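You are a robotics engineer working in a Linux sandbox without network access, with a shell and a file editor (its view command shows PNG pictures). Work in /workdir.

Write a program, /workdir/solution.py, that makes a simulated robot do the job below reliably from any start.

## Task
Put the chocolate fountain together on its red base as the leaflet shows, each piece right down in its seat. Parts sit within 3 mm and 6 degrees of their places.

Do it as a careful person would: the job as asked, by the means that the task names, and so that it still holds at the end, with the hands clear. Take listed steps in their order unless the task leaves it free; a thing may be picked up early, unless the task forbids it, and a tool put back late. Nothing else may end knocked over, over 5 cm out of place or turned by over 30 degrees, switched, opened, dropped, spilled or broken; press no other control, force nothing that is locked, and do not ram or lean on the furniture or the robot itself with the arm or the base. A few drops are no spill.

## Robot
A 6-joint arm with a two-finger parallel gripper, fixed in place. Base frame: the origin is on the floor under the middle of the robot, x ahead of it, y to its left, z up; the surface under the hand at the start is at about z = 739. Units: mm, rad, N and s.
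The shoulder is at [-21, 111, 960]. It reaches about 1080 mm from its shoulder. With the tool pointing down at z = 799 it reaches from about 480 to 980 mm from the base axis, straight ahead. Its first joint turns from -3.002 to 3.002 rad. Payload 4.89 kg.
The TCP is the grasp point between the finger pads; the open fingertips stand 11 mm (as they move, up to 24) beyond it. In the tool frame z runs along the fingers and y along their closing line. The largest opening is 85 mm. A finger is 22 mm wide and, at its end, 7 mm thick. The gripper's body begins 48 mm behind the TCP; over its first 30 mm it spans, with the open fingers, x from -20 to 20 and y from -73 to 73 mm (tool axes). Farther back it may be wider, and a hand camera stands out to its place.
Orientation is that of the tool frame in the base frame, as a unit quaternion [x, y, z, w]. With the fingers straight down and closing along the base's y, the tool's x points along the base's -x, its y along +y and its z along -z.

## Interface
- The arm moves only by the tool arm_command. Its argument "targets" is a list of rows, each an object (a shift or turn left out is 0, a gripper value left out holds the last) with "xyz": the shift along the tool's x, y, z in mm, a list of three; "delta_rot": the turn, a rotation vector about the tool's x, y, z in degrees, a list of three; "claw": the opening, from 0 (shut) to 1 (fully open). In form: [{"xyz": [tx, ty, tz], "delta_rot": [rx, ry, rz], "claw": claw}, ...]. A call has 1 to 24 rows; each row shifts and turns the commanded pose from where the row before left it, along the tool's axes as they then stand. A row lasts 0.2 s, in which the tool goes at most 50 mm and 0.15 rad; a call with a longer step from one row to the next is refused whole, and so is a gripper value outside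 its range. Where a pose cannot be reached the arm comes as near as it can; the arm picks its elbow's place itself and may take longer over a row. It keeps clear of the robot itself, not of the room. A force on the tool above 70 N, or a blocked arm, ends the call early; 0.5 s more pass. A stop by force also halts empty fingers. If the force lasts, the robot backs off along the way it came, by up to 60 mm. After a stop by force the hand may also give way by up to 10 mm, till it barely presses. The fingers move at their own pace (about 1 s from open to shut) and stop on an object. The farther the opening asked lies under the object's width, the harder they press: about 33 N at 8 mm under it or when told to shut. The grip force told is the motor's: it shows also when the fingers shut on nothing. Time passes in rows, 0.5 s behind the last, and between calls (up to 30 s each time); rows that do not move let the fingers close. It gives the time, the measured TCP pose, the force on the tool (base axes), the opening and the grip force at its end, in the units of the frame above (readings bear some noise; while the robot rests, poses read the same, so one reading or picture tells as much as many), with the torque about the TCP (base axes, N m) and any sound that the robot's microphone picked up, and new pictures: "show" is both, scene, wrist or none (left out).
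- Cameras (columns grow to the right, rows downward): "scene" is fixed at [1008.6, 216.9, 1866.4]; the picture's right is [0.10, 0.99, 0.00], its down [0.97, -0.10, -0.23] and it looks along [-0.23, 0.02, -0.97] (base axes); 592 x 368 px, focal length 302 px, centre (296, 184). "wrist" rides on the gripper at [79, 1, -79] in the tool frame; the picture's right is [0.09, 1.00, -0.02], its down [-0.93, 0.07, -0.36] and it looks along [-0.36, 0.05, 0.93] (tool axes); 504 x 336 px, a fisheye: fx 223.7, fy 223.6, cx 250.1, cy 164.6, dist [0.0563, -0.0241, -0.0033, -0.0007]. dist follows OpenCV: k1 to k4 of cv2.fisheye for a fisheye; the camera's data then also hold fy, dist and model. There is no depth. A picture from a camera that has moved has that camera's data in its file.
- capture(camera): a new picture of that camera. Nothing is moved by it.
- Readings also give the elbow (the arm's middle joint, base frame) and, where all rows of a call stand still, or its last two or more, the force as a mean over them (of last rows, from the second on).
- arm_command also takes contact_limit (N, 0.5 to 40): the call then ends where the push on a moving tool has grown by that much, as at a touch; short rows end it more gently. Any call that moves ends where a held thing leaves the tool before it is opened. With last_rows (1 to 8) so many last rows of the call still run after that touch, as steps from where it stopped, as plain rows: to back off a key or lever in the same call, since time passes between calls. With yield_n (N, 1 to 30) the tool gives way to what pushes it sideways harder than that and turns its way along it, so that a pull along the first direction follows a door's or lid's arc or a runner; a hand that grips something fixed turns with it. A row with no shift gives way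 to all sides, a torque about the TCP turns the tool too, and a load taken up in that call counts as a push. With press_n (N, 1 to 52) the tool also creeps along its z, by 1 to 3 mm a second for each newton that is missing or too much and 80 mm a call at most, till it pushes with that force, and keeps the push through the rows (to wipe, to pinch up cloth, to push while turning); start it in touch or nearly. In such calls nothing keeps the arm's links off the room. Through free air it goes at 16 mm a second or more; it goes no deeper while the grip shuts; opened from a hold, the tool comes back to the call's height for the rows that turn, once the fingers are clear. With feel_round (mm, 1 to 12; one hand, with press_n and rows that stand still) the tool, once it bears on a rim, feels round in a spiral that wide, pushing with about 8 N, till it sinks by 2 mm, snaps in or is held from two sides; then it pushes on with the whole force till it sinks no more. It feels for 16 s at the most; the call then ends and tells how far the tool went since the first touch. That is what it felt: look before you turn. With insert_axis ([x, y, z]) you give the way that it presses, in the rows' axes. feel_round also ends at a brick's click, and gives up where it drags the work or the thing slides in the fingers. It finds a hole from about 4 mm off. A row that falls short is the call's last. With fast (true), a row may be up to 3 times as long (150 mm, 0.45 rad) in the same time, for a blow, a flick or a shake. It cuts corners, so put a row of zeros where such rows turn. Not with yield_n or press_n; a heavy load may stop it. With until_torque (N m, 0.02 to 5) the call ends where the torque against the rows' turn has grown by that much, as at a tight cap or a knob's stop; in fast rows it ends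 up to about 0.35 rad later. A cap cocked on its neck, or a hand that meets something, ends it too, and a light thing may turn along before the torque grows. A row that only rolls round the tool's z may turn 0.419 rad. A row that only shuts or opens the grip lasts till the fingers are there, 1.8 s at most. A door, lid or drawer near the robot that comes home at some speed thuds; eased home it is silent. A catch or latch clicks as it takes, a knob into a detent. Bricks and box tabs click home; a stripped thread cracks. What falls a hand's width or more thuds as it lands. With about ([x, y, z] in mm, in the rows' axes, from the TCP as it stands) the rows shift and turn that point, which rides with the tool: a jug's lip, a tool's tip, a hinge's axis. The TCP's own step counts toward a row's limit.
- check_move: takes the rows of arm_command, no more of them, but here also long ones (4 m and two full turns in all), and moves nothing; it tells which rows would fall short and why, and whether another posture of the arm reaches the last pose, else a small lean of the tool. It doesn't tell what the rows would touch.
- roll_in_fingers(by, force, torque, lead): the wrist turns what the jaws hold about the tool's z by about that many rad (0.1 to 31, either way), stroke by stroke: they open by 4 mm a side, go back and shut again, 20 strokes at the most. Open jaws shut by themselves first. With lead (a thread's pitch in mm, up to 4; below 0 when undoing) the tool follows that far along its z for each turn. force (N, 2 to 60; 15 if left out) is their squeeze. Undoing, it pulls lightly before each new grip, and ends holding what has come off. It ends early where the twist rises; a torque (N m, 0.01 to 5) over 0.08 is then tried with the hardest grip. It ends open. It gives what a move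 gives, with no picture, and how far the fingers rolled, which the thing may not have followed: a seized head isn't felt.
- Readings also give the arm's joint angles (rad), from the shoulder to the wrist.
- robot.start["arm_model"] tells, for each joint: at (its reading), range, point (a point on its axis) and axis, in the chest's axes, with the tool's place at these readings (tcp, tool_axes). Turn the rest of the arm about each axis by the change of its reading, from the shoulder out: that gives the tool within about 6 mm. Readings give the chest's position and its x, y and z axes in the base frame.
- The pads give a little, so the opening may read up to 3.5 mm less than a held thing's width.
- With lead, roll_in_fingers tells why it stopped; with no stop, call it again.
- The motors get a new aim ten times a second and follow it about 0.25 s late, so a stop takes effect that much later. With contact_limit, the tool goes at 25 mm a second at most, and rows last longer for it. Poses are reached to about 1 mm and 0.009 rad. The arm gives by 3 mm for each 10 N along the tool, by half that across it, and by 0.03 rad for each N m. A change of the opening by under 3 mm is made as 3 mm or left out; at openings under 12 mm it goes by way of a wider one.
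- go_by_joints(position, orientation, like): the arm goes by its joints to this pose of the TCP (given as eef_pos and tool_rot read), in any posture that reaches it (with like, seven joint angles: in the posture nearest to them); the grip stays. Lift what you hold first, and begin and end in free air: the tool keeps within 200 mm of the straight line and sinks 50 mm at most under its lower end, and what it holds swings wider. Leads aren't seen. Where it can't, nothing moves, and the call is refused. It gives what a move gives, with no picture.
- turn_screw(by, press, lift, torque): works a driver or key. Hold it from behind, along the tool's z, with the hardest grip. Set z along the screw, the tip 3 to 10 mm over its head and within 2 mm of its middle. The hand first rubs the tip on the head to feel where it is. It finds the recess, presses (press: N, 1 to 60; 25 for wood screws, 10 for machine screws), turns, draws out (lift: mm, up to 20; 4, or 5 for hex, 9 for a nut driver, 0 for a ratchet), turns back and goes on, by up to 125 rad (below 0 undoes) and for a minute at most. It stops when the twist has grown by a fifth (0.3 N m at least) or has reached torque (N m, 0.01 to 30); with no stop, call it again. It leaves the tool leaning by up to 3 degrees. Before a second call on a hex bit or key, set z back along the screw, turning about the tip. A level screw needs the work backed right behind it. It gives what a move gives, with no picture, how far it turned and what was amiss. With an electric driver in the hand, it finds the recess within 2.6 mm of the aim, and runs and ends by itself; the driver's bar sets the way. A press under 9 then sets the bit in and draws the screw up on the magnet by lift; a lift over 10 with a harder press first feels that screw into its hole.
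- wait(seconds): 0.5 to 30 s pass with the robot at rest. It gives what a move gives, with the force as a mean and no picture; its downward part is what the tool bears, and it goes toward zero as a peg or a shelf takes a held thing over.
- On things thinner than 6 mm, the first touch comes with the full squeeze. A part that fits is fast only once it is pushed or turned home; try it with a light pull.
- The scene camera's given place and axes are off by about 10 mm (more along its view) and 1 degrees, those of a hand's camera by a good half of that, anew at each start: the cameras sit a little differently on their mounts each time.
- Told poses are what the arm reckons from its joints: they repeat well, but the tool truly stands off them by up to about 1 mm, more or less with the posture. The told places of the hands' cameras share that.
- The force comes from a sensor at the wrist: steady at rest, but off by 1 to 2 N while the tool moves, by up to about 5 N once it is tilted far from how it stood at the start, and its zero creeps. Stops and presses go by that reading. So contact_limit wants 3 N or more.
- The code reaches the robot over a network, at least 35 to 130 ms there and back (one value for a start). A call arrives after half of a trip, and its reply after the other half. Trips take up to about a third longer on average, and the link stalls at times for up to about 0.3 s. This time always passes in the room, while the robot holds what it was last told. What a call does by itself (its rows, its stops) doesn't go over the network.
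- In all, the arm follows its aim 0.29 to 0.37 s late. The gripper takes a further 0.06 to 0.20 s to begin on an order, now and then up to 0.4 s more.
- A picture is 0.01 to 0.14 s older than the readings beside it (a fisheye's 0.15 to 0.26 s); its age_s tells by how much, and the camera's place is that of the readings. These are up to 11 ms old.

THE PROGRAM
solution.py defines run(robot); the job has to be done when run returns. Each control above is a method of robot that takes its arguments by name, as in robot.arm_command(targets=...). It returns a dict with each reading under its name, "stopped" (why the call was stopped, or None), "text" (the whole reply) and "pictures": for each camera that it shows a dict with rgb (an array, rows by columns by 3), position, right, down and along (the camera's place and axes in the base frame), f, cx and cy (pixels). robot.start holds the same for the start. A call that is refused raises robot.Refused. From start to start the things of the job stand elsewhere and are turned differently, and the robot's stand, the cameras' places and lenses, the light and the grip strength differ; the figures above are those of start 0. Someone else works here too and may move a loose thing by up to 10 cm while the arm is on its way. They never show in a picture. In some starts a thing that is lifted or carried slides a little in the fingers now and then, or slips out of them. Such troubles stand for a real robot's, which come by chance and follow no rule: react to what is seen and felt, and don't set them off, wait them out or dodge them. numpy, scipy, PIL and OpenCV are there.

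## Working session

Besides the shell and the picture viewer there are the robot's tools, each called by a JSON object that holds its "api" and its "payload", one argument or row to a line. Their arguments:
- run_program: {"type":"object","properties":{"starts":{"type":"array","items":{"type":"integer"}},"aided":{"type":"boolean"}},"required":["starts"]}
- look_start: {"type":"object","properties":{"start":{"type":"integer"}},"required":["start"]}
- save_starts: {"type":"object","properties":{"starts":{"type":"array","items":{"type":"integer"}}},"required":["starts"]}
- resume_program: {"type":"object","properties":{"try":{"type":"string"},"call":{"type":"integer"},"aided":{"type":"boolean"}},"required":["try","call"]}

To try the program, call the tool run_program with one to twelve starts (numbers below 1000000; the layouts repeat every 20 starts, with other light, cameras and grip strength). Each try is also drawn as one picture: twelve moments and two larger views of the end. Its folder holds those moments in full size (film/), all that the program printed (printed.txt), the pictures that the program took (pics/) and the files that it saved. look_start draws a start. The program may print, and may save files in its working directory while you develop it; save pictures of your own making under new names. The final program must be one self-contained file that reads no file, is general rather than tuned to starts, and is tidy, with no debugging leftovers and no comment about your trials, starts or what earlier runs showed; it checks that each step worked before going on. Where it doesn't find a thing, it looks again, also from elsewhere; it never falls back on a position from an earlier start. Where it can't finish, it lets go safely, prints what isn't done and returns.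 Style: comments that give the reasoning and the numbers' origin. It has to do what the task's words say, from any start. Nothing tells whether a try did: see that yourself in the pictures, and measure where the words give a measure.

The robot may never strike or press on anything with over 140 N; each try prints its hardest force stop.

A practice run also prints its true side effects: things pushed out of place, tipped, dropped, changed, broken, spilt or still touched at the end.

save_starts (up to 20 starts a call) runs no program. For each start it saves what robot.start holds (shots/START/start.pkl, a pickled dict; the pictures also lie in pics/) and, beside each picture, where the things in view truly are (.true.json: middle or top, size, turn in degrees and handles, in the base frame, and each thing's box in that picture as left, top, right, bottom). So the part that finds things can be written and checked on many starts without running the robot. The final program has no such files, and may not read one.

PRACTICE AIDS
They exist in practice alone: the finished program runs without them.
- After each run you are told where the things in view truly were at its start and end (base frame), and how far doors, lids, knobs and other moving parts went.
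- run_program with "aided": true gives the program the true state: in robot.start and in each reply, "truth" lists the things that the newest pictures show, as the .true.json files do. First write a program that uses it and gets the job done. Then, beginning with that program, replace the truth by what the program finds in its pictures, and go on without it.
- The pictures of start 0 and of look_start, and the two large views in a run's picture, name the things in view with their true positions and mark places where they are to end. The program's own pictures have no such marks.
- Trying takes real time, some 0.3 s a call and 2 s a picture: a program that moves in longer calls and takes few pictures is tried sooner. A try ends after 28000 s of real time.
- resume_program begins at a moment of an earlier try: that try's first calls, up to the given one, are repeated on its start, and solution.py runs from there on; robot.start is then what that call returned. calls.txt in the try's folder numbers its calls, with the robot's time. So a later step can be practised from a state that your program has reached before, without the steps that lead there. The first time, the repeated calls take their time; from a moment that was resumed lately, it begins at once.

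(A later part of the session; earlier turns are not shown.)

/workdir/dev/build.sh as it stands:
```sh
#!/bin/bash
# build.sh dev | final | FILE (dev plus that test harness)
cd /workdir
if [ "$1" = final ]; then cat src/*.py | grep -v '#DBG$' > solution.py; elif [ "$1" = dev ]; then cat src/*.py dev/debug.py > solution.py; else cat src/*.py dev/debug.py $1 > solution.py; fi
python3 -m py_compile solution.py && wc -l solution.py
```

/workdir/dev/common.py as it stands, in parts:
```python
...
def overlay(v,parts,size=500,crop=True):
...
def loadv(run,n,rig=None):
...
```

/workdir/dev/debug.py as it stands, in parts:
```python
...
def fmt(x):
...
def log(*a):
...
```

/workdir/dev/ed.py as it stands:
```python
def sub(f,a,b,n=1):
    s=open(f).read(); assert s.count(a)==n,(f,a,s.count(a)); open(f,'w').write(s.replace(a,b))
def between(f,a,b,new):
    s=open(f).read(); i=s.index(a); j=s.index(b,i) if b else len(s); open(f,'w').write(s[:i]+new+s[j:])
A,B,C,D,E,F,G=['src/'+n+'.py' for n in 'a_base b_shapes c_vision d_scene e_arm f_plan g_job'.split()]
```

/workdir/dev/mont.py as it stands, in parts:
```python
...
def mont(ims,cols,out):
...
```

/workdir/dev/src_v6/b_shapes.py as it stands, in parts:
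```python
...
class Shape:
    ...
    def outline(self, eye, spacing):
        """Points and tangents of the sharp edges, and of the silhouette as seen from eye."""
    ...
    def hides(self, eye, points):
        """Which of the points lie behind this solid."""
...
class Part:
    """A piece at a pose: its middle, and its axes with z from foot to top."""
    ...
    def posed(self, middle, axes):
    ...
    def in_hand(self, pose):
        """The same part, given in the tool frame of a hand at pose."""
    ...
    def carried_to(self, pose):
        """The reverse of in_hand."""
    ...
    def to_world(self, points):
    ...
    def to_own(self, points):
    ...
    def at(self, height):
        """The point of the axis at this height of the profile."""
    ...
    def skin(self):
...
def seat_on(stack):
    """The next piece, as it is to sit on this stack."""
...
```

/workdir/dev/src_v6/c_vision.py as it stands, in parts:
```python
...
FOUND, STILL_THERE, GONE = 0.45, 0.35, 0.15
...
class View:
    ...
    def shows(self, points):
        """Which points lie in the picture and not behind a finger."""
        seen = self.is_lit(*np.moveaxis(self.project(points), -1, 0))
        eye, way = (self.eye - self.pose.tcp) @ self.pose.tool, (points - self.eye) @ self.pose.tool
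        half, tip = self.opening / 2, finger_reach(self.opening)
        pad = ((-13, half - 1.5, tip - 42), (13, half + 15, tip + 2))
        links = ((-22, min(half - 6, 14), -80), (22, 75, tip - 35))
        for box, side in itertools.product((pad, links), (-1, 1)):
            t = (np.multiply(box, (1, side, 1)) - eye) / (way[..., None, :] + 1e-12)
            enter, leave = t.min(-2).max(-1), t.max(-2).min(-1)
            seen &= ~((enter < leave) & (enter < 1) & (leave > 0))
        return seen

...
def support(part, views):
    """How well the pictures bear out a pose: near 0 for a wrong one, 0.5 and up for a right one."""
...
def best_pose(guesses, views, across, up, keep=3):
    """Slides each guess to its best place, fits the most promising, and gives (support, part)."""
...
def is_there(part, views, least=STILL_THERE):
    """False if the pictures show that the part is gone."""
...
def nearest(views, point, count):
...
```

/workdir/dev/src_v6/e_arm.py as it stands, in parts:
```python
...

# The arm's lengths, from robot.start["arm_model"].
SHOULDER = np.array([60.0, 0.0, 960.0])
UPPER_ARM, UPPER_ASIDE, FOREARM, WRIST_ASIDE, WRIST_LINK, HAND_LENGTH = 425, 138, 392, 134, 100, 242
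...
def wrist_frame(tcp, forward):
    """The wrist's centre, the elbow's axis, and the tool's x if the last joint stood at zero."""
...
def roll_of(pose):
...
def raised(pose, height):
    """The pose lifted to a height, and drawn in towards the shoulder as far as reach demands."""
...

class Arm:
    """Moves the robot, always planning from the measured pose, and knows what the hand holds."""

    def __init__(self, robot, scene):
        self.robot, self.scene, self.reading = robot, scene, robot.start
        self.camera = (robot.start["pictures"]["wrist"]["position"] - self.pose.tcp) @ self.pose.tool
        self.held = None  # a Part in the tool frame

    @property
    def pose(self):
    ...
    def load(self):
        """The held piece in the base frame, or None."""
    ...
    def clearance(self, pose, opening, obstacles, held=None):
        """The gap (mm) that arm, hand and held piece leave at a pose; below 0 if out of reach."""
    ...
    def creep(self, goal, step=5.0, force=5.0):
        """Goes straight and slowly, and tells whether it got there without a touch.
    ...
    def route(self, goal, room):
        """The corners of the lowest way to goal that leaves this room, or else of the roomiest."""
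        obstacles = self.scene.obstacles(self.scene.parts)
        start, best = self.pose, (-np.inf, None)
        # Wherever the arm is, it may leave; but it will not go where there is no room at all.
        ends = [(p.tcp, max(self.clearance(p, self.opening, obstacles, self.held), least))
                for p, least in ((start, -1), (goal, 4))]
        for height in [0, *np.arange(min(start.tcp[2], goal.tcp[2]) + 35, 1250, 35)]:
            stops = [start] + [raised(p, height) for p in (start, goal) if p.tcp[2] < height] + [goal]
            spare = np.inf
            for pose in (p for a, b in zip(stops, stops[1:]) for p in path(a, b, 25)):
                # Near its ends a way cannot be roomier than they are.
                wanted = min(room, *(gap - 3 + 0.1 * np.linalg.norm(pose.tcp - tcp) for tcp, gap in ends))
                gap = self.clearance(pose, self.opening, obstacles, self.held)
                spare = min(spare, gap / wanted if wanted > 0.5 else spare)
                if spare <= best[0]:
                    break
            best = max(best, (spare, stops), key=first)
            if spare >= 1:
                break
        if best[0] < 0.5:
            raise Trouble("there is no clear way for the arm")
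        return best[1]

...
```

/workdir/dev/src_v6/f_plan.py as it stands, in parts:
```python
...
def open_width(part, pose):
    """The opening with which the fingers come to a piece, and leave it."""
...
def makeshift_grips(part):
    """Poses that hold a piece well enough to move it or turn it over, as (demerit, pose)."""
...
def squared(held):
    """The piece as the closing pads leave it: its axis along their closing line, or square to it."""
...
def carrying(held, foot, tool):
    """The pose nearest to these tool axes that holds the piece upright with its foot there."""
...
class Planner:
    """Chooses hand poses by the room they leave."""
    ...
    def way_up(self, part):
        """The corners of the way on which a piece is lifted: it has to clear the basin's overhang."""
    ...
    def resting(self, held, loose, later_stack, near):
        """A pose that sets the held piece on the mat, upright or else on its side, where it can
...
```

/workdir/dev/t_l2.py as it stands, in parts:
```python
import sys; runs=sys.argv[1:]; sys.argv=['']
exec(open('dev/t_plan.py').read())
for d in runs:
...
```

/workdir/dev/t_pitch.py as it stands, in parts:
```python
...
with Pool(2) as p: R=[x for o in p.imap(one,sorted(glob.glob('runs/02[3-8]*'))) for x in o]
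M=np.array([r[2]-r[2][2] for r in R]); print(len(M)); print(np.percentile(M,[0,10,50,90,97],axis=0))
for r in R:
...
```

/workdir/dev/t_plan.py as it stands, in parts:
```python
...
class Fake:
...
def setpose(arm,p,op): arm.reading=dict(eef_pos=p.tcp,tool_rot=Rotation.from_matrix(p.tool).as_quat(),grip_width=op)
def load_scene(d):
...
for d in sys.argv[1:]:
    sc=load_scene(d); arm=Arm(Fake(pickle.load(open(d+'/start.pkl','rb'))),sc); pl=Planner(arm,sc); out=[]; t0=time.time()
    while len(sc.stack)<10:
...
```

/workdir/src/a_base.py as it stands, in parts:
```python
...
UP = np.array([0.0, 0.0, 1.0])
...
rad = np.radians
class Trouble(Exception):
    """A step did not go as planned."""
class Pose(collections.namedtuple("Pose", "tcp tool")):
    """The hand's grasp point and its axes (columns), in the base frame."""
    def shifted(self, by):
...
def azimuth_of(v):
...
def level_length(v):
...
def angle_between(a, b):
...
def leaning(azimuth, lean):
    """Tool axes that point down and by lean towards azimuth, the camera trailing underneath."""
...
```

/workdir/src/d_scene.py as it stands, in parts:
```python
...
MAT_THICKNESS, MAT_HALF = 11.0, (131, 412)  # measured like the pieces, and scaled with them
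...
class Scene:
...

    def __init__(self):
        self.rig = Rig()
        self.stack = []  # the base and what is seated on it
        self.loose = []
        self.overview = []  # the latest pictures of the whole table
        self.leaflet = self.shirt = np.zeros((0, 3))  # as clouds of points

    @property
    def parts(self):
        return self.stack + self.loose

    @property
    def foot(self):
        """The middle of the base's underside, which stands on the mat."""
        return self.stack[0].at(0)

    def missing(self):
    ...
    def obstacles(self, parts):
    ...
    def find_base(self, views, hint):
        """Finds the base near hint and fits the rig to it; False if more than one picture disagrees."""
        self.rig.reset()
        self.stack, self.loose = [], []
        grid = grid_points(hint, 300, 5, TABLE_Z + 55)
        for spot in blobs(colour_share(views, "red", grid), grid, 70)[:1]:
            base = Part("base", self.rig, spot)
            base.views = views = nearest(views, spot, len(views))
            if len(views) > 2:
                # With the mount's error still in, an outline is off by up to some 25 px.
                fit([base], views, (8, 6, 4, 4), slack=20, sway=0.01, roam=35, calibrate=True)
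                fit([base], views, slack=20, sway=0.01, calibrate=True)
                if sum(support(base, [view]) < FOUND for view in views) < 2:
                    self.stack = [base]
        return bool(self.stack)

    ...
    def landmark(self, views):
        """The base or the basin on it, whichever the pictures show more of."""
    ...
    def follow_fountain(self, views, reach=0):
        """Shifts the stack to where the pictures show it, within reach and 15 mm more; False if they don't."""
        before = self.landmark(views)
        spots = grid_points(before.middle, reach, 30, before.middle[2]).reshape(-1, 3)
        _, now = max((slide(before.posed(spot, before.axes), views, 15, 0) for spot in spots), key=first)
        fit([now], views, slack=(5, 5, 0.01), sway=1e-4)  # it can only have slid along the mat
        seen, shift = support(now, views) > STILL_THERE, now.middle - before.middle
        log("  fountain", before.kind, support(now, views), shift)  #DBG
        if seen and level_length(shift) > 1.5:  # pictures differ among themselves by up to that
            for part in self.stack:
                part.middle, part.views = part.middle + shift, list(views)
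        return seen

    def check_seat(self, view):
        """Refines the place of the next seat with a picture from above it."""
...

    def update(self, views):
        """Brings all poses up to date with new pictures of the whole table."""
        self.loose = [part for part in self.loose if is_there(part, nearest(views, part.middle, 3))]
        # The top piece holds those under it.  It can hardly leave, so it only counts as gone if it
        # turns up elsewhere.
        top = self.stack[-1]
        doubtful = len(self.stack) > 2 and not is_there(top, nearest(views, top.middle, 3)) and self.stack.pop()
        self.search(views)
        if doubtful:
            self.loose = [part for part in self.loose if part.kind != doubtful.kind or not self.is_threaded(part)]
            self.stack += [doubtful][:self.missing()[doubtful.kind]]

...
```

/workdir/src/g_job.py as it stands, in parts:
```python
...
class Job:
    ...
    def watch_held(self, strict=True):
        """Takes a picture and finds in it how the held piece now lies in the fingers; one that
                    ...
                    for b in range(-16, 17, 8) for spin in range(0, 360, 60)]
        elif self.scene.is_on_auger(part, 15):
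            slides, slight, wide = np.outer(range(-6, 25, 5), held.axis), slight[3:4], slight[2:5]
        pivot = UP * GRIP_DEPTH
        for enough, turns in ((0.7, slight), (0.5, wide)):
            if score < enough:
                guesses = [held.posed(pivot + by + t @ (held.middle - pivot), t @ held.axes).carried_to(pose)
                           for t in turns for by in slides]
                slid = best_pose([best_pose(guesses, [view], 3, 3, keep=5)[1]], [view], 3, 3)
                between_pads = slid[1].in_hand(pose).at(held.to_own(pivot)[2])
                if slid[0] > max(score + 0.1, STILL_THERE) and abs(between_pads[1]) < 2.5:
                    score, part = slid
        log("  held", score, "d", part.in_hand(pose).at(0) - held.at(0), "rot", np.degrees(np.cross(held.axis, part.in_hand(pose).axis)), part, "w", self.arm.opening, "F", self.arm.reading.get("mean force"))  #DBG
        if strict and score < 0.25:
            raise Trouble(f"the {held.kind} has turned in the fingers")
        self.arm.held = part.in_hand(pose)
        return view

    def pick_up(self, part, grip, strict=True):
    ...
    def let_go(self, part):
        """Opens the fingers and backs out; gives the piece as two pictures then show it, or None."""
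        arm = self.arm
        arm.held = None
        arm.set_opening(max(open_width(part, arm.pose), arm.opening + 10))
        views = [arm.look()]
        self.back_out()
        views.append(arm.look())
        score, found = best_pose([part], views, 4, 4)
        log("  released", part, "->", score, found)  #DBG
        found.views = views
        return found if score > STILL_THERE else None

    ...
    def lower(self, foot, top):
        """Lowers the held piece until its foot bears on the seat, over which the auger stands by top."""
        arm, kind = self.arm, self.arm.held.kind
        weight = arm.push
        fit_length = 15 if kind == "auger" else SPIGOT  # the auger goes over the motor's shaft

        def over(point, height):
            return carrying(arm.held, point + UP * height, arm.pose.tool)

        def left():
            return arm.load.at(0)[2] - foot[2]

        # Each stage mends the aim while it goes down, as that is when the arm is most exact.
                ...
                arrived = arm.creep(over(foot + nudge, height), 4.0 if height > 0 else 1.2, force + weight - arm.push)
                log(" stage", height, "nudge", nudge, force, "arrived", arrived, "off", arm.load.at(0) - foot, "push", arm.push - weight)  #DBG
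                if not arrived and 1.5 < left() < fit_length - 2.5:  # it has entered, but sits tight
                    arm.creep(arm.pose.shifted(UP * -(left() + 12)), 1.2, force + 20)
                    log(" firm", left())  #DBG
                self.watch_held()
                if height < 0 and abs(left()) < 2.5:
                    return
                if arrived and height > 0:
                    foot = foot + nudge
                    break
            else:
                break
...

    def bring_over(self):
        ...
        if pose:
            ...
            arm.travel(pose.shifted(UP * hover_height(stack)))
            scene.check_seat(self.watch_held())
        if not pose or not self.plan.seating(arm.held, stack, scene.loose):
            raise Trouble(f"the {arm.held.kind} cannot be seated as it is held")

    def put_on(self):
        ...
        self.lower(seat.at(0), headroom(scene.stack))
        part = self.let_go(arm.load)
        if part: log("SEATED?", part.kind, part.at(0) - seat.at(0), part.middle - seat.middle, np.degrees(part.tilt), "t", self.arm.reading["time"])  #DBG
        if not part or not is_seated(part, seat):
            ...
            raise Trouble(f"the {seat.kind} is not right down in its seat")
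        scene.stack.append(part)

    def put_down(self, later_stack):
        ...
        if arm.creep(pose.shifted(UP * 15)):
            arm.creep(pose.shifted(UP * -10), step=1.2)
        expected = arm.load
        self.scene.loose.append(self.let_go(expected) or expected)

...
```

```bash
cd /workdir && grep -v cand runs/028_start14292/log.txt | sed -n 53,68p | cut -c1-200; cat > dev/t_far.py <<'E'
import sys; sys.argv=sys.argv[:1]
exec(open('dev/t_plan.py').read())
QUIET=True
d='runs/028_start14292'
sc=load_scene(d); arm=Arm(Fake(pickle.load(open(d+'/start.pkl','rb'))),sc); pl=Planner(arm,sc)
P=loadv(d,177,sc.rig).parts; sc.stack,sc.loose=P[:7],P[7:]
print([fmt(p) for p in sc.loose])
part=sc.loose[0]; others=sc.loose[1:]; ob=sc.obstacles(sc.stack+others)
G=list(makeshift_grips(part)); print(len(G))
def span(pose):
    c,h,b=wrist_frame(pose.tcp,pose.tool[:,2]); return np.linalg.norm(c+WRIST_LINK*b-WRIST_ASIDE*h-SHOULDER)
for dm,g in sorted(G,key=lambda x:span(x[1]))[:25]:
    h=squared(part.in_hand(g))
    print(round(dm,1),fmt(g),round(span(g)),round(roll_of(g),2),[round(arm.clearance(g.shifted(s),open_width(part,g),ob)) for s in pl.way_up(part)],h.axis, bool(pl.resting(h,others,sc.stack,g.tcp)) if span(g)<817 else '')
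print(json.dumps(pickle.load(open(d+'/start.pkl','rb'))['arm_model'])[:1500])
E
python3 dev/t_far.py
```

```text
[38] pick <column piece foot [632.9 819.7 759.4] tilt 2.1@86> <tcp [626.9 816.  798.4] lean 41 az 40> gap 20.87
[39]   seen <column piece foot [632.5 819.3 760.4] tilt 0.1@148> 0.88
[40]   seen <column piece foot [632.4 819.2 760.3] tilt 0.3@39> 0.90
[41]   seen <column piece foot [632.5 819.2 760.2] tilt 0.2@39> 0.84
[42]   held 0.77 d [ 0.03 -0.06  0.11] rot [ 0.02 -0.05 -0.01] <column piece foot [632.3 819.3 760.2] tilt 0.3@13> w 38.80 F [1.34, -0.33, 1.7]
[42]   SLIP at <tcp [626.1 814.2 868.2] lean 42 az 40> 3.10 stopped in row 9: the held thing left the tool; the commanded pose is now the measured one
[42] TROUBLE the column piece slipped out of the fingers
[47]   fountain basin 0.64 [ 0.58 -0.23 -0.  ]
[50]   stock <column piece foot [687.7 258.2 759.9] tilt 0.4@153>
[50]   stock <column piece foot [749.2 126.7 759.7] tilt 0.7@150>
[50]   stock <column piece foot [654.9 854.9 767.5] tilt 91.8@58>
[50]   stock <small tier foot [615.4 210.4 759.7] tilt 0.5@84>
[50]   stock <large tier foot [501.6 575.3 760. ] tilt 0.6@-163>
[50]   stock <crown foot [853.2  49.4 747.7] tilt 1.9@-43>
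[50]   stock <medium tier foot [654.  655.  759.4] tilt 0.3@74>
[51] pick <column piece foot [687.7 258.2 759.9] tilt 0.4@153> <tcp [694.9 255.3 798.7] lean 42 az -203> gap 21.86
['<column piece foot [654.4 855.  767.1] tilt 90.4@56>', '<crown foot [853.2  49.4 747.7] tilt 1.9@-43>', '<small tier foot [615.4 210.4 759.7] tilt 0.5@84>']
135
10.8 <tcp [661.4 865.6 780.5] lean 48 az -124> 802 3.02 [-1, -1, -1] [0.66 0.   0.75] True
9.9 <tcp [664.9 870.8 773. ] lean 60 az 56> 804 -0.09 [-1, -1, -59] [-0.5  -0.    0.87] True
11.8 <tcp [664.7 864.2 780.5] lean 48 az -109> 807 2.79 [-1, -55, -41] [ 0.66 -0.    0.75] True
11.8 <tcp [658.9 868.1 780.5] lean 48 az -139> 809 -3.05 [-1, -1, -1] [ 0.66 -0.    0.75] True
9.1 <tcp [666.2 872.9 775.4] lean 45 az 56> 815 -0.13 [-1, -1, -1] [-0.71 -0.    0.71] True
12.6 <tcp [668.1 864.  780.5] lean 48 az -94> 823 2.53 [-1, -1, -1] [ 0.66 -0.    0.75] 
10.6 <tcp [662.6 867.3 782.3] lean 35 az 56> 826 -0.14 [-1, -1, -1] [-0.82 -0.    0.58] 
12.6 <tcp [657.4 871.1 780.5] lean 48 az -154> 827 -2.82 [-1, -1, -1] [ 0.66 -0.    0.75] 
11.6 <tcp [665.4 866.1 782.3] lean 35 az 71> 830 -0.4 [-1, -1, -1] [-0.82 -0.    0.58] 
11.6 <tcp [660.4 869.4 782.3] lean 35 az 41> 831 0.11 [-1, -1, -1] [-0.82 -0.    0.58] 
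12.3 <tcp [668.2 866.  782.3] lean 35 az 86> 844 -0.67 [-1, -1, -1] [-0.81 -0.    0.58] 
12.3 <tcp [659.2 872.  782.3] lean 35 az 26> 846 0.36 [-1, -1, -1] [-0.81  0.    0.58] 
12.8 <tcp [670.  864.7 780.5] lean 48 az -79> 848 2.23 [-1, -1, -1] [ 0.66 -0.    0.75] 
8.3 <tcp [667.3 874.5 777.3] lean 30 az 56> 849 -0.15 [-1, -1, -1] [-0.87 -0.    0.5 ] 
12.8 <tcp [657.3 873.1 780.5] lean 48 az -169> 853 -2.57 [-1, -1, -1] [0.66 0.   0.75] 
10.4 <tcp [663.6 868.8 783.3] lean 25 az -124> 855 2.99 [-1, -1, -1] [0.9  0.   0.43] 
11.4 <tcp [666.  867.8 783.3] lean 25 az -109> 859 2.72 [-1, -1, -1] [0.9  0.   0.43] 
11.4 <tcp [661.7 870.6 783.3] lean 25 az -139> 859 -3.03 [-1, -1, -1] [ 0.9  -0.    0.43] 
12.6 <tcp [669.6 866.7 782.3] lean 35 az -259> 866 -0.97 [-1, -1, -1] [-0.81 -0.    0.58] 
12.6 <tcp [659.2 873.5 782.3] lean 35 az 11> 867 0.63 [-1, -1, -1] [-0.81  0.    0.58] 
12.2 <tcp [660.8 872.8 783.3] lean 25 az -154> 870 -2.76 [-1, -1, -1] [0.9  0.   0.43] 
12.2 <tcp [668.3 867.9 783.3] lean 25 az -94> 870 2.45 [-1, -1, -1] [ 0.9  -0.    0.43] 
10.3 <tcp [664.1 869.6 783.7] lean 20 az 56> 873 -0.15 [-1, -1, -1] [-0.94  0.    0.35] 
11.3 <tcp [662.5 871.3 783.7] lean 20 az 41> 876 0.12 [-1, -1, -1] [-0.94 -0.    0.35] 
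11.3 <tcp [666.3 868.8 783.7] lean 20 az 71> 876 -0.42 [-1, -1, -1] [-0.94 -0.    0.35] 
{"at": [0.86324, 0.06213, 0.0, 1.59331, 1.65475, 1.5708, 0.86254], "range": [[-2.96706, 2.96706], [-1.65806, 1.95477], [0.0, 0.0], [0.03491, 2.86234], [-1.15192, 4.76475], [-2.96706, 2.96706], [-3.05433, 3.05433]], "point": [[60.0, 0.0, 0.0], [-44.9, 89.7, 0.0], [-44.9, 89.7, 0.0], [71.9, 24.6, 424.2], [325.7, 321.5, 391.0], [229.2, 404.0, 391.0], [294.2, 479.9, 291.0]], "axis": [[0.0, 0.0, 1.0], [-0.76, 0.65, 0.0], [0.0, 0.0, 0.0], [-0.76, 0.65, 0.0], [0.76, -0.65, 0.0], [-0.65, -0.76, 0.0008], [-0.0005, -0.0006, -1.0]], "slides": [false, false, false, false, false, false, false], "tcp": [294.1, 479.9, 148.9], "tool_axes": [[-1.0, -0.0007, 0.0005], [-0.0007, 1.0, -0.0006], [-0.0005, -0.0006, -1.0]]}
```

```bash
cd /workdir && cp -r src dev/src_v7 && cat > dev/e1.py <<'E'
exec(open('dev/ed.py').read())
between(D,"        seen, shift = support(now, views) > STILL_THERE","    def update(self",'''        score, shift = support(now, views), now.middle - before.middle
        log("  fountain", before.kind, score, shift, support(before, views))  #DBG
        # Pictures differ among themselves by up to 1.5 mm, and a sliver of outline fits in many places.
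        if level_length(shift) > 1.5 and score > max(support(before, views) + 0.15, STILL_THERE):
            for part in self.stack:
                part.middle = part.middle + shift
        return score > STILL_THERE

    def add_to_stack(self, seen, felt):
        """Of where a piece was seen, where the hand felt it home and where its seat is, any one
        may be off by some 2 mm; so it gets the median."""
        seen.middle = np.median([part.middle for part in (seen, felt, seat_on(self.stack))], axis=0)
        self.stack.append(seen)

''')
sub(G,'''            scene.check_seat(self.watch_held())
''','''            views = [self.watch_held()]
            if not scene.follow_fountain(views) and not is_there(scene.landmark(views), views, GONE):
                raise Trouble("the fountain is no longer where it was")
''')
sub(G,'''        part = self.let_go(arm.load)
''','''        felt = arm.load
        part = self.let_go(felt)
''')
sub(G,"        scene.stack.append(part)\n","        scene.add_to_stack(part, felt)\n")
sub(D,'''            base = Part("base", self.rig, spot)
            base.views = views = nearest(views, spot, len(views))
''','''            base, views = Part("base", self.rig, spot), nearest(views, spot, len(views))
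''')
# auger slides
sub(B,'''    @property
    def axis(self):''','''    def lookalikes(self):
        """The part, and the auger also where it looks much the same: lower by whole turns of its flight."""
        if not self.shape.flight:
            return [self]
        _, low, high, turns = self.shape.flight
        pitch = (self.at(high) - self.at(low)) / turns
        return [self.posed(self.middle - count * pitch, self.axes) for count in range(4)]

    @property
    def axis(self):''')
sub(G,"slid = best_pose([best_pose(guesses, [view], 3, 3, keep=5)[1]], [view], 3, 3)","slid = best_pose(best_pose(guesses, [view], 3, 3, keep=5)[1].lookalikes(), [view], 3, 3, keep=4)")
sub(G,'''        self.arm.held = part.in_hand(pose)
        return view
''','''        held = self.arm.held = part.in_hand(pose)
        if strict and held.to_own(pivot)[2] > 145:  # the pads then have one point of the flight, and it swings
            raise Trouble("the auger has slid down to its end")
        return view
''')
sub(G,'''        arm, kind = self.arm, self.arm.held.kind
        weight = arm.push
''','''        arm = self.arm
        kind, axis, weight = arm.held.kind, arm.held.axis, arm.push
''')
sub(G,'''                if arrived and height > 0:
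''','''                if angle_between(axis, arm.held.axis) > rad(12):  # the hand has no room planned to follow it
                    raise Trouble(f"the {kind} keeps turning in the fingers")
                if arrived and height > 0:
''')
sub(G,'''            arm.creep(pose.shifted(UP * -10), step=1.2)
''','''            # It may have shifted in the fingers, so it goes down till it is felt to touch.
            height = arm.load.skin()[:, 2].min() - self.scene.foot[2] + MAT_THICKNESS
            arm.creep(arm.pose.shifted(UP * -(height + 10)), step=1.2)
''')
E
python3 dev/e1.py; cat > dev/t_turn.py <<'E'
import re,glob,collections,numpy as np
num=lambda s:[float(x) for x in re.findall(r'-?\d+\.?\d*',s)]
R=[]
for run in sorted(glob.glob('runs/02[0-8]*')):
    try: L=open(run+'/log.txt').read().splitlines()
    except: continue
    tot=None
    for i,l in enumerate(L):
        if ' pick ' in l: tot=None
        if ' stage ' in l and tot is None: tot=np.zeros(3); mx=0
        if ' held ' in l and tot is not None and 'rot' in l: tot+=num(l[l.index('rot'):])[:3]; mx=max(mx,np.linalg.norm(tot))
        if ('SEATED?' in l or 'TROUBLE' in l) and tot is not None:
            R.append(mx)
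            if mx>7: print(run,round(mx,1),l[:90])
            tot=None
print(len(R),np.percentile(R,[50,90,97]))
E
python3 dev/t_turn.py
```

```text
runs/020_start55 34.2 [60] TROUBLE the column piece has turned in the fingers
runs/020_start55 17.7 [93] SEATED? column piece [ 4.76 -0.51 -1.97] [ 3.55 -0.36 -2.  ] 3.26 t 560.30
runs/025_start105 9.4 [287] TROUBLE the auger is not right down in its seat
runs/028_start12250 80.7 [56] TROUBLE the auger does not go into its seat
runs/028_start12250 12.5 [81] TROUBLE the auger has turned in the fingers
451 [0.20024984 0.53693575 2.20217714]
```

```bash
cd /workdir && cat > dev/e2.py <<'E'
exec(open('dev/ed.py').read())
sub(E,'''        for height in [0, *np.arange(min(start.tcp[2], goal.tcp[2]) + 35, 1250, 35)]:
            stops = [start] + [raised(p, height) for p in (start, goal) if p.tcp[2] < height] + [goal]
            spare = np.inf
''','''        for stops in ways(start, goal):
            spare = np.inf
''')
sub(E,'''class Arm:
''','''def ways(start, goal):
    """Yields the corners of ways from start to goal, the lowest first; then those of ways with
    the hand plumb at the middle, which get a hand that leans far round the straight wrist."""
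    heights = [0, *np.arange(min(start.tcp[2], goal.tcp[2]) + 35, 1250, 35)]
    middle = (start.tcp + goal.tcp) / 2
    for detour, height in itertools.product(([], [Pose(middle, leaning(azimuth_of(middle), 0))]), heights):
        yield [start] + [raised(p, height) for p in (start, *detour, goal) if p.tcp[2] < height] + [goal]


class Arm:
''')
sub(E,'"""The corners of the lowest way to goal that leaves this room, or else of the roomiest."""','"""The corners of the first way to goal that leaves this room, or else of the roomiest."""')
E
python3 dev/e2.py; cat > dev/t_route2.py <<'E'
import sys; sys.argv=sys.argv[:1]
exec(open('dev/t_plan.py').read())
QUIET=True
d='runs/028_start12250'
sc=load_scene(d); arm=Arm(Fake(pickle.load(open(d+'/start.pkl','rb'))),sc); pl=Planner(arm,sc)
v=loadv(d,81,sc.rig); P=v.parts; sc.stack,sc.loose=P[:2],P[2:-1]
arm.held=P[-1].in_hand(v.pose); setpose(arm,v.pose.shifted(UP*30),18)
q=pl.resting(arm.held,sc.loose,sc.stack,arm.pose.tcp); print(fmt(q))
q2=carrying(arm.held,np.array([722.8,-179.1,759.6]),leaning(rad(89),0))
for q in (q,q2):
    t=time.time(); print([fmt(p) for p in arm.route(q.shifted(UP*70),25)],time.time()-t)
# watch_held replay
log=lambda *a: print(*map(fmt,a))
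J=Job.__new__(Job); J.arm,J.scene=arm,sc
v=loadv(d,29,sc.rig); sc.stack,sc.loose=v.parts[:2],v.parts[2:-1]; arm.held=v.parts[-1].in_hand(v.pose); setpose(arm,v.pose,18); arm.look=lambda: v
try: J.watch_held()
except Trouble as e: print(e)
E
python3 dev/t_route2.py
```

```text
<tcp [562.6 239.7 856.2] lean 76 az -91>
['<tcp [684.2 155.4 954.4] lean 76 az 12>', '<tcp [684.2 155.4 996.2] lean 76 az 12>', '<tcp [623.4 197.6 996.2] lean 0 az 18>', '<tcp [562.6 239.7 996.2] lean 76 az -91>', '<tcp [562.6 239.7 926.2] lean 76 az -91>'] 0.7516489028930664
['<tcp [684.2 155.4 954.4] lean 76 az 12>', '<tcp [684.2 155.4 996.3] lean 76 az 12>', '<tcp [703.4 -21.2 996.3] lean 0 az -2>', '<tcp [ 722.7 -197.9  996.3] lean 76 az 88>', '<tcp [ 722.7 -197.9  926.3] lean 76 az 88>'] 0.5710878372192383
  held 0.62 d [-5.45  0.21 -0.34] rot [-0.08 -2.79  0.07] <auger foot [525.5 140.2 832. ] tilt 3.3@175> w 18 F None
```

```bash
cd /workdir && cat > dev/t_pitch3.py <<'E'
exec(open('dev/common.py').read())
QUIET=True
run='runs/028_start12250'
ims=[]
pivot=UP*12
for n in (29,30,31):
    w=loadv(run,n+1); held=w.parts[-1].in_hand(w.pose)
    v=loadv(run,n); v.parts=v.parts[:-1]; p=held.carried_to(v.pose)
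    for q in p.lookalikes():
        s0=support(q,[v]); s,r=best_pose([q],[v],3,3); s2,r2=best_pose([r],[v],3,3); print(n,round(s0,2),round(s,2),round(s2,2),r.in_hand(v.pose).to_own(pivot),len(v.outline(r)[0]),r.in_hand(v.pose).at(115))
        ims.append(overlay(v,[r],600))
mont(ims,12,'dev/a.png')
E
python3 dev/t_pitch3.py
```

```text
29 0.62 0.6 0.6 [ -1.69   1.39 111.17] 216 [-0.73  0.28  7.6 ]
29 0.57 0.5 0.53 [ -1.97   2.42 129.75] 247 [11.99  0.39 21.48]
29 0.54 0.59 0.57 [ -2.87   2.74 149.23] 249 [24.96  0.41 36.44]
29 0.53 0.57 0.68 [ -4.24   3.1  168.72] 262 [38.    0.43 51.36]
30 0.48 0.48 0.47 [ -0.09  -0.28 110.04] 239 [-4.19 -0.29  9.22]
30 0.51 0.53 0.52 [  0.94  -1.78 129.7 ] 246 [11.13 -0.1  22.12]
30 0.5 0.55 0.57 [  1.15  -2.02 149.44] 255 [27.56  0.04 33.55]
30 0.53 0.57 0.55 [  0.62  -1.91 168.51] 236 [43.7   0.19 44.21]
31 0.41 0.44 0.44 [  1.1   -6.84 119.81] 277 [ 2.32 -0.45 20.21]
31 0.52 0.53 0.53 [  1.8   -6.65 140.06] 260 [21.53 -0.24 27.19]
31 0.57 0.59 0.61 [  1.68  -6.84 159.64] 241 [40.18 -0.02 34.02]
31 0.53 0.5 0.52 [ -0.41  -7.1  178.35] 200 [58.1   0.18 40.3 ]
```

View /workdir/dev/a.png

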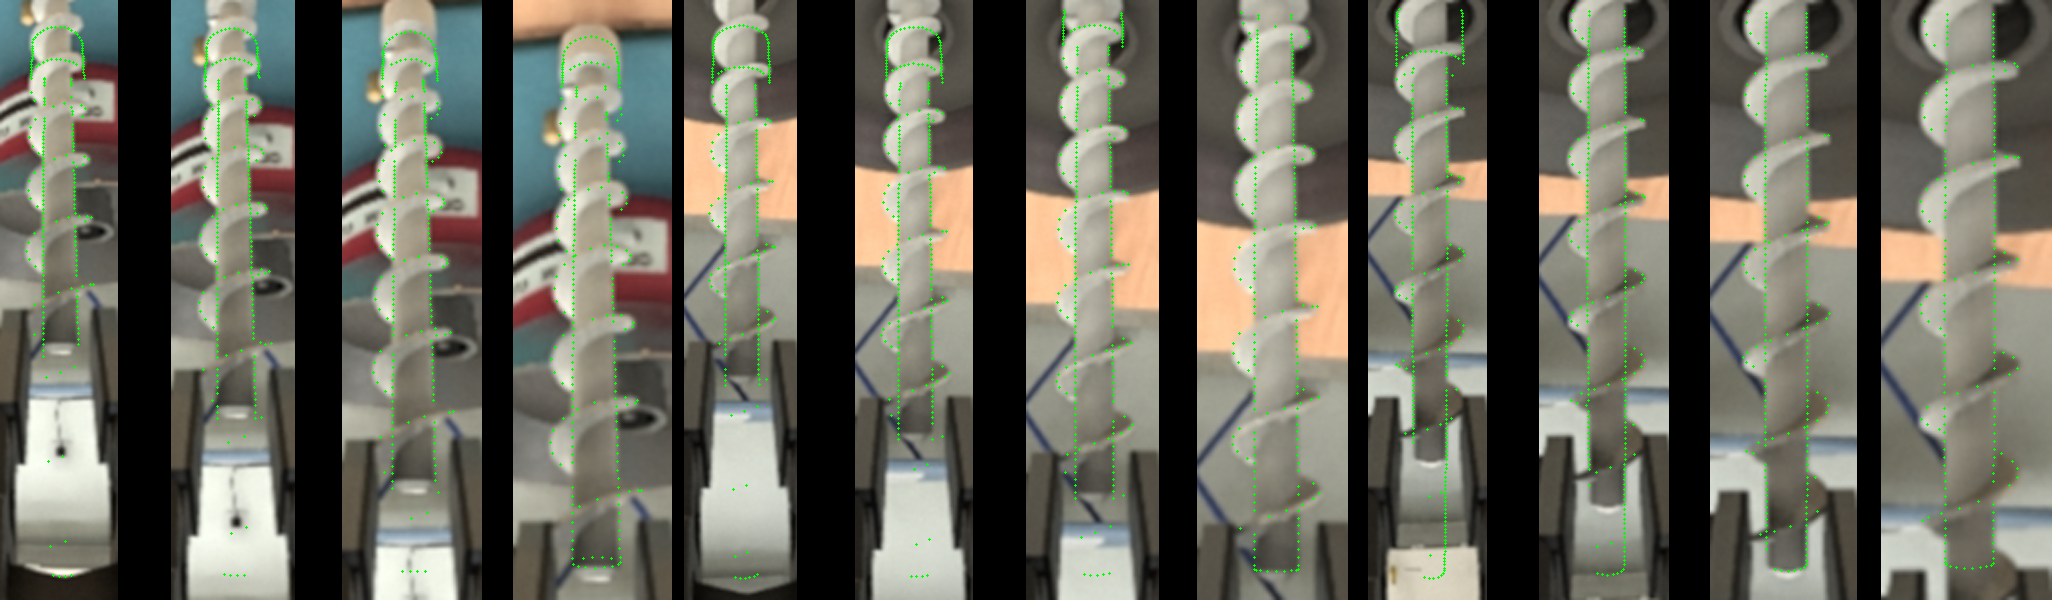

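```bash
cd /workdir && cat > dev/t_pitch4.py <<'E'
exec(open('dev/common.py').read())
QUIET=True
run='runs/028_start12250'
for n in (28,29):
    w=loadv(run,n+1); held=w.parts[-1].in_hand(w.pose)
    v=loadv(run,n); v.parts=v.parts[:-1]; p=held.carried_to(v.pose)
    eye=p.to_own(v.eye); own,t=p.shape.outline(eye,4); pts=p.to_world(own)
    m=(abs(level_length(own)-4.5)<.01)&(own[:,2]>80)
    print(n,v.opening,(v.eye-v.pose.tcp)@v.pose.tool)
    print(np.c_[own[m,2],(pts[m]-v.pose.tcp)@v.pose.tool,p.shape.hides(eye,own)[m],v.shows(pts)[m]][:42:2])
E
python3 dev/t_pitch4.py
```

```text
28 17.9 [ 81.03   0.03 -80.56]
[[ 82.58  22.37   4.89  36.01   0.     1.  ]
 [ 90.55  16.98   4.88  29.99   0.     1.  ]
 [ 98.52  11.58   4.87  23.97   0.     1.  ]
 [106.5    6.19   4.85  17.95   0.     1.  ]
 [114.47   0.8    4.84  11.93   0.     0.  ]
 [122.44  -4.59   4.82   5.91   0.     0.  ]
 [130.41  -9.99   4.81  -0.11   0.     0.  ]
 [138.39 -15.38   4.8   -6.13   0.     0.  ]
 [146.36 -20.77   4.78 -12.15   0.     0.  ]
 [154.33 -26.16   4.77 -18.17   0.     0.  ]
 [162.31 -31.56   4.75 -24.19   0.     0.  ]
 [ 86.56  19.67  -4.23  33.02   0.     1.  ]
 [ 94.54  14.28  -4.24  27.     0.     1.  ]
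 [102.51   8.88  -4.26  20.98   0.     1.  ]
 [110.48   3.49  -4.27  14.96   0.     1.  ]
 [118.46  -1.9   -4.29   8.94   0.     0.  ]
 [126.43  -7.29  -4.3    2.92   0.     0.  ]
 [134.4  -12.68  -4.31  -3.1    0.     0.  ]
 [142.37 -18.08  -4.33  -9.12   0.     0.  ]
 [150.35 -23.47  -4.34 -15.14   0.     0.  ]
 [158.32 -28.86  -4.36 -21.16   0.     0.  ]]
29 17.9 [ 81.1   -0.08 -80.9 ]
[[ 82.58  20.02   4.95  33.02   0.     1.  ]
 [ 90.55  14.93   4.92  26.75   0.     1.  ]
 [ 98.52   9.84   4.89  20.47   0.     1.  ]
 [106.5    4.74   4.86  14.2    0.     1.  ]
 [114.47  -0.35   4.83   7.92   0.     0.  ]
 [122.44  -5.44   4.8    1.65   0.     0.  ]
 [130.41 -10.54   4.77  -4.63   0.     0.  ]
 [138.39 -15.63   4.74 -10.91   0.     0.  ]
 [146.36 -20.72   4.71 -17.18   0.     0.  ]
 [154.33 -25.82   4.68 -23.46   0.     0.  ]
 [162.31 -30.91   4.65 -29.73   0.     0.  ]
 [ 86.56  17.48  -4.19  29.92   0.     1.  ]
 [ 94.54  12.39  -4.21  23.65   0.     1.  ]
 [102.51   7.29  -4.24  17.37   0.     1.  ]
 [110.48   2.2   -4.27  11.1    0.     0.  ]
 [118.46  -2.89  -4.3    4.82   0.     0.  ]
 [126.43  -7.99  -4.33  -1.45   0.     0.  ]
 [134.4  -13.08  -4.36  -7.73   0.     0.  ]
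 [142.37 -18.17  -4.39 -14.     0.     0.  ]
 [150.35 -23.27  -4.42 -20.28   0.     0.  ]
 [158.32 -28.36  -4.45 -26.56   0.     0.  ]]
```

```bash
cd /workdir && python3 - <<'E'
exec(open('dev/ed.py').read())
sub(C,"min(half - 6, 14)","np.clip(half - 6, 6, 14)")
E
sed -i 's/^M=np.array/print("support",np.percentile([r[2][2] for r in R],[0,5,25,50,90]))\nM=np.array/' dev/t_pitch.py; python3 dev/t_pitch.py; python3 dev/t_pitch3.py; python3 dev/t_route2.py | tail -2; grep -h " held .*<auger" runs/02[3-8]*/log.txt | awk '{print $3}' | sort -n | awk '{a[NR]=$1} END{print a[int(NR*.05)],a[int(NR*.25)],a[int(NR*.5)],a[int(NR*.9)]}'
```

```text
support [0.27 0.57 0.61 0.65 0.7 ]
171
[[-0.33 -0.26  0.   -0.3  -0.42 -0.55]
 [-0.29 -0.2   0.   -0.23 -0.35 -0.42]
 [-0.24 -0.14  0.   -0.18 -0.29 -0.33]
 [-0.16 -0.08  0.   -0.12 -0.21 -0.24]
 [-0.13 -0.05  0.   -0.08 -0.15 -0.19]]
runs/023_start83 28 [0.53 0.64 0.6  0.44 0.36 0.29] 115
runs/028_start12250 29 [0.19 0.22 0.36 0.4  0.5  0.57] 111
runs/028_start12250 30 [0.11 0.16 0.27 0.39 0.47 0.57] 110
runs/028_start12250 31 [0.2  0.27 0.31 0.48 0.59 0.5 ] 120
runs/028_start12250 32 [0.23 0.32 0.41 0.49 0.43 0.38] 138
runs/028_start12250 33 [0.24 0.33 0.38 0.5  0.48 0.42] 135
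29 0.37 0.36 0.35 [ -1.37   1.45 111.07] 293 [-0.99  0.42  7.66]
29 0.43 0.4 0.42 [ -2.14   2.54 129.77] 292 [12.03  0.42 21.51]
29 0.45 0.5 0.51 [ -3.62   2.85 149.19] 275 [25.34  0.41 36.09]
29 0.53 0.57 0.68 [ -4.24   3.1  168.72] 262 [38.    0.43 51.36]
30 0.28 0.27 0.27 [ -0.16  -0.22 110.16] 324 [-4.03 -0.31  9.2 ]
30 0.4 0.39 0.39 [ -0.05  -0.34 129.4 ] 304 [11.74 -0.12 20.67]
30 0.43 0.47 0.48 [  1.2   -2.11 149.47] 280 [27.54  0.04 33.64]
30 0.53 0.57 0.55 [  0.62  -1.91 168.51] 236 [43.7   0.19 44.21]
31 0.32 0.34 0.35 [  1.08  -6.22 119.88] 321 [ 2.53 -0.43 19.67]
31 0.46 0.48 0.5 [  1.74  -6.56 140.04] 280 [21.53 -0.23 27.11]
31 0.58 0.59 0.62 [  1.69  -6.94 159.63] 245 [40.15 -0.01 34.06]
31 0.53 0.5 0.52 [ -0.41  -7.1  178.35] 200 [58.1   0.18 40.3 ]
  held 0.69 d [36.28  0.27 39.77] rot [-0.03 -0.44  0.03] <auger foot [521.7 139.7 774.3] tilt 1.0@156> w 18 F None
the auger has slid down to its end
0.43 0.57 0.63 0.71
```

```bash
cd /workdir && cat dev/inject.py; cat > dev/slide.py <<'E'

_set, _put_on = Arm.set_opening, Job.put_on
SLIDES = [52, 45, 38, 20]
JOB = []
_init = Job.__init__
def init(self, robot):
    _init(self, robot); JOB.append(self)
Job.__init__ = init
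def set_opening(self, width):
    if width == 0 and self.held and self.held.kind == "auger" and SLIDES and self.load.tilt < 0.2:
        d = SLIDES.pop(0) + np.random.uniform(-3, 3)
        log("HARNESS slide", d)
        self.creep(self.pose.shifted(UP * d))
        JOB[0].taken_from = self.pose
    _set(self, width)
Arm.set_opening = set_opening
class Done(Exception): pass
def put_on(self):
    _put_on(self)
    if len(self.scene.stack) == 4: raise Done
Job.put_on = put_on
_run = run
class Never(list):
    def append(self, x): pass
TROUBLES = Never()
def run(robot):
    try: _run(robot)
    except Done: print("harness done")
E
dev/build.sh dev/slide.py
```

```text
# dev only: let each piece fall once, at a random point of its carry
_follow, _bring = Arm.follow, Job.bring_over
INJ = dict(left=None, done=set(), rng=None)
def follow(self, poses, **limits):
    if INJ['left'] is not None and self.held:
        n = INJ['left']
        if n < len(poses):
            INJ['left'] = None
            _follow(self, poses[:n])
            log("INJECT", self.load)
            self.reading = self.robot.arm_command(targets=[{"claw": (self.opening + 5) / 85}])
            self.reading = self.robot.wait(seconds=1.0)
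            self.set_opening(0)
            return _follow(self, poses[n:], **limits)
        INJ['left'] -= len(poses)
    return _follow(self, poses, **limits)
def bring(self):
    if INJ['rng'] is None: INJ['rng'] = np.random.default_rng(int(abs(self.scene.rig.mount[3]) * 1e6))
    k = len(self.scene.stack)
    if k not in INJ['done'] and k > 1:
        INJ['done'].add(k); INJ['left'] = int(INJ['rng'].uniform(0, 50))
    try: _bring(self)
    finally: INJ['left'] = None
Arm.follow, Job.bring_over = follow, bring
1654 solution.py
```

{"api": "run_program", "payload": {
  "starts": [12250,10208,15313,16334]
}}

```text
start 12250: the program ran to its end; ended at 512 s after 329 calls; force stops 0; side effects: none; picture: runs/029_start12250/film.png
truly, at the start (base frame, mm): fountain motor base middle [683.0, 160.0, 800.0], turned -62.0 degrees; fountain basin middle [674.0, -166.0, 778.0], turned -131.0 degrees; fountain auger middle [556.0, 145.0, 843.0], turned -77.0 degrees; column piece middle [795.0, 23.0, 780.0], turned -106.0 degrees; large fountain tier middle [556.0, 437.0, 777.0], turned -153.0 degrees; column piece middle [643.0, 533.0, 780.0], turned -89.0 degrees; medium fountain tier middle [730.0, 386.0, 777.0], turned 69.0 degrees; column piece middle [870.0, -26.0, 769.0], turned -11.0 degrees; small fountain tier middle [668.0, -26.0, 777.0], turned -96.0 degrees; fountain crown middle [863.0, -137.0, 763.0], turned 48.0 degrees; chocolate fountain leaflet middle [359.0, 473.0, 880.0], turned 98.0 degrees
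truly, at the end (base frame, mm): fountain motor base middle [683.0, 160.0, 800.0], turned -62.0 degrees; fountain basin middle [683.0, 159.0, 835.0], turned -70.0 degrees; fountain auger middle [683.0, 159.0, 909.0], turned -49.0 degrees; column piece middle [795.0, 23.0, 780.0], turned -106.0 degrees; large fountain tier middle [556.0, 437.0, 777.0], turned -153.0 degrees; column piece middle [682.0, 159.0, 855.0], turned -43.0 degrees; medium fountain tier middle [730.0, 386.0, 777.0], turned 69.0 degrees; column piece middle [870.0, -26.0, 769.0], turned -11.0 degrees; small fountain tier middle [668.0, -26.0, 777.0], turned -96.0 degrees; fountain crown middle [863.0, -137.0, 763.0], turned 48.0 degrees; teal parts board middle [665.0, 137.0, 761.0], turned 96.0 degrees; teal t-shirt middle [415.0, -102.0, 781.0], its own corners (two of the hem, then the upper outer ends) [[387.0, -94.0, 781.0], [414.0, -136.0, 749.0], [432.0, -38.0, 749.0], [477.0, -207.0, 749.0]], the middle of its top edge [466.0, -118.0, 749.0], 18% lying open; chocolate fountain leaflet middle [359.0, 473.0, 880.0], turned 98.0 degrees
Trouble: the auger has slid down to its end.
Trouble: the auger has slid down to its end.
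Trouble: the auger has slid down to its end.
harness done

start 10208: the program ran to its end; ended at 537 s after 353 calls; force stops 0; side effects: none; picture: runs/029_start10208/film.png
truly, at the start (base frame, mm): fountain motor base middle [716.0, 133.0, 786.0], turned -150.0 degrees; fountain basin middle [616.0, -223.0, 764.0], turned 134.0 degrees; fountain auger middle [574.0, 61.0, 831.0], turned -154.0 degrees; column piece middle [691.0, -43.0, 766.0], turned -40.0 degrees; large fountain tier middle [612.0, 438.0, 763.0], turned -41.0 degrees; column piece middle [899.0, 479.0, 751.0], turned -91.0 degrees; medium fountain tier middle [759.0, 356.0, 763.0], turned -169.0 degrees; column piece middle [840.0, -174.0, 754.0], turned 81.0 degrees; small fountain tier middle [588.0, -59.0, 763.0], turned 3.0 degrees; fountain crown middle [775.0, -71.0, 760.0], turned 75.0 degrees; teal parts board middle [662.0, 73.0, 745.0], turned 88.0 degrees; teal t-shirt middle [387.0, -129.0, 765.0], its own corners (two of the hem, then the upper outer ends) [[361.0, -118.0, 765.0], [381.0, -163.0, 733.0], [414.0, -69.0, 733.0], [433.0, -242.0, 733.0]], the middle of its top edge [435.0, -152.0, 733.0], 18% lying open
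truly, at the end (base frame, mm): fountain motor base middle [716.0, 133.0, 786.0], turned -150.0 degrees; fountain basin middle [716.0, 133.0, 823.0], turned -180.0 degrees; fountain auger middle [715.0, 133.0, 900.0], turned 132.0 degrees; column piece middle [716.0, 133.0, 843.0], turned -70.0 degrees; large fountain tier middle [612.0, 438.0, 763.0], turned -41.0 degrees; column piece middle [736.0, -167.0, 762.0], turned -120.0 degrees; medium fountain tier middle [759.0, 356.0, 763.0], turned -169.0 degrees; column piece middle [840.0, -174.0, 754.0], turned 81.0 degrees; small fountain tier middle [588.0, -59.0, 763.0], turned 3.0 degrees; fountain crown middle [775.0, -71.0, 760.0], turned 75.0 degrees; teal parts board middle [662.0, 73.0, 745.0], turned 88.0 degrees; chocolate fountain leaflet middle [402.0, 396.0, 865.0], turned 84.0 degrees; teal t-shirt middle [387.0, -129.0, 765.0], its own corners (two of the hem, then the upper outer ends) [[361.0, -118.0, 765.0], [381.0, -163.0, 733.0], [414.0, -69.0, 733.0], [433.0, -242.0, 733.0]], the middle of its top edge [435.0, -152.0, 733.0], 18% lying open
Trouble: the auger has slid down to its end.
Trouble: the auger has slid down to its end.
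Trouble: the auger has slid down to its end.
harness done

start 15313: the program ran to its end; ended at 471 s after 325 calls; force stops 0; side effects: none; picture: runs/029_start15313/film.png
truly, at the start (base frame, mm): fountain motor base middle [736.0, -35.0, 794.0], turned 83.0 degrees; fountain basin middle [613.0, -319.0, 772.0], turned -40.0 degrees; fountain auger middle [579.0, 24.0, 836.0], turned 50.0 degrees; column piece middle [695.0, -201.0, 774.0], turned 118.0 degrees; large fountain tier middle [698.0, 353.0, 771.0], turned -63.0 degrees; column piece middle [851.0, 303.0, 774.0], turned 117.0 degrees; medium fountain tier middle [779.0, 155.0, 771.0], turned -2.0 degrees; column piece middle [803.0, -229.0, 763.0], turned 115.0 degrees; small fountain tier middle [576.0, -149.0, 771.0], turned -127.0 degrees; fountain crown middle [799.0, -317.0, 757.0], turned 135.0 degrees; chocolate fountain leaflet middle [457.0, 319.0, 875.0], turned 81.0 degrees
truly, at the end (base frame, mm): fountain motor base middle [736.0, -35.0, 794.0], turned 83.0 degrees; fountain basin middle [737.0, -36.0, 828.0], turned 3.0 degrees; fountain auger middle [736.0, -35.0, 901.0], turned 43.0 degrees; column piece middle [695.0, -201.0, 774.0], turned 118.0 degrees; large fountain tier middle [698.0, 353.0, 771.0], turned -63.0 degrees; column piece middle [736.0, -35.0, 847.0], turned 94.0 degrees; medium fountain tier middle [779.0, 155.0, 771.0], turned -2.0 degrees; column piece middle [803.0, -229.0, 763.0], turned 115.0 degrees; small fountain tier middle [576.0, -149.0, 771.0], turned -127.0 degrees; fountain crown middle [799.0, -317.0, 757.0], turned 135.0 degrees; teal parts board middle [677.0, -13.0, 755.0], turned 80.0 degrees; teal t-shirt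 middle [377.0, -177.0, 775.0], its own corners (two of the hem, then the upper outer ends) [[352.0, -162.0, 776.0], [367.0, -210.0, 743.0], [411.0, -121.0, 743.0], [407.0, -295.0, 743.0]], the middle of its top edge [421.0, -206.0, 744.0], 18% lying open; chocolate fountain leaflet middle [457.0, 319.0, 875.0], turned 81.0 degrees
Trouble: the auger has slid down to its end.
Trouble: the auger has slid down to its end.
Trouble: the auger has slid down to its end.
harness done

start 16334: the program ran to its end; ended at 497 s after 324 calls; force stops 0; side effects: none; picture: runs/029_start16334/film.png
truly, at the start (base frame, mm): fountain motor base middle [650.0, -34.0, 795.0], turned 79.0 degrees; fountain basin middle [551.0, -326.0, 773.0], turned -103.0 degrees; fountain auger middle [531.0, -6.0, 837.0], turned 120.0 degrees; column piece middle [676.0, -177.0, 775.0], turned -157.0 degrees; large fountain tier middle [613.0, 287.0, 772.0], turned -122.0 degrees; column piece middle [726.0, 348.0, 775.0], turned 148.0 degrees; medium fountain tier middle [847.0, 111.0, 761.0], turned -10.0 degrees; column piece middle [710.0, -337.0, 775.0], turned -108.0 degrees; small fountain tier middle [516.0, -173.0, 772.0], turned -73.0 degrees; fountain crown middle [737.0, -433.0, 758.0], turned -123.0 degrees; chocolate fountain leaflet middle [408.0, 249.0, 876.0], turned 81.0 degrees; heated airer key middle [317.0, 784.0, 843.0], slid to -0.0 (shut 0.0, open 2.0)
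truly, at the end (base frame, mm): fountain motor base middle [650.0, -34.0, 795.0], turned 79.0 degrees; fountain basin middle [650.0, -34.0, 830.0], turned 23.0 degrees; fountain auger middle [649.0, -34.0, 903.0], turned -168.0 degrees; column piece middle [676.0, -177.0, 775.0], turned -157.0 degrees; large fountain tier middle [613.0, 287.0, 772.0], turned -122.0 degrees; column piece middle [649.0, -34.0, 849.0], turned -148.0 degrees; medium fountain tier middle [847.0, 111.0, 761.0], turned -10.0 degrees; column piece middle [710.0, -337.0, 775.0], turned -108.0 degrees; small fountain tier middle [516.0, -173.0, 772.0], turned -73.0 degrees; fountain crown middle [737.0, -433.0, 758.0], turned -123.0 degrees; teal parts board middle [633.0, -32.0, 756.0], turned 82.0 degrees; teal t-shirt middle [347.0, -221.0, 776.0], its own corners (two of the hem, then the upper outer ends) [[322.0, -207.0, 777.0], [338.0, -254.0, 744.0], [379.0, -163.0, 744.0], [382.0, -338.0, 744.0]], the middle of its top edge [393.0, -248.0, 745.0], 18% lying open; chocolate fountain leaflet middle [408.0, 249.0, 876.0], turned 81.0 degrees
truly, parts that move: heated airer key slides from 0 (shut) to 2 (open) mm: -0 at the start, -0 to -0 on the way, -0 at the end
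Trouble: the auger has slid down to its end.
Trouble: the auger has slid down to its end.
Trouble: the auger has slid down to its end.
harness done
```

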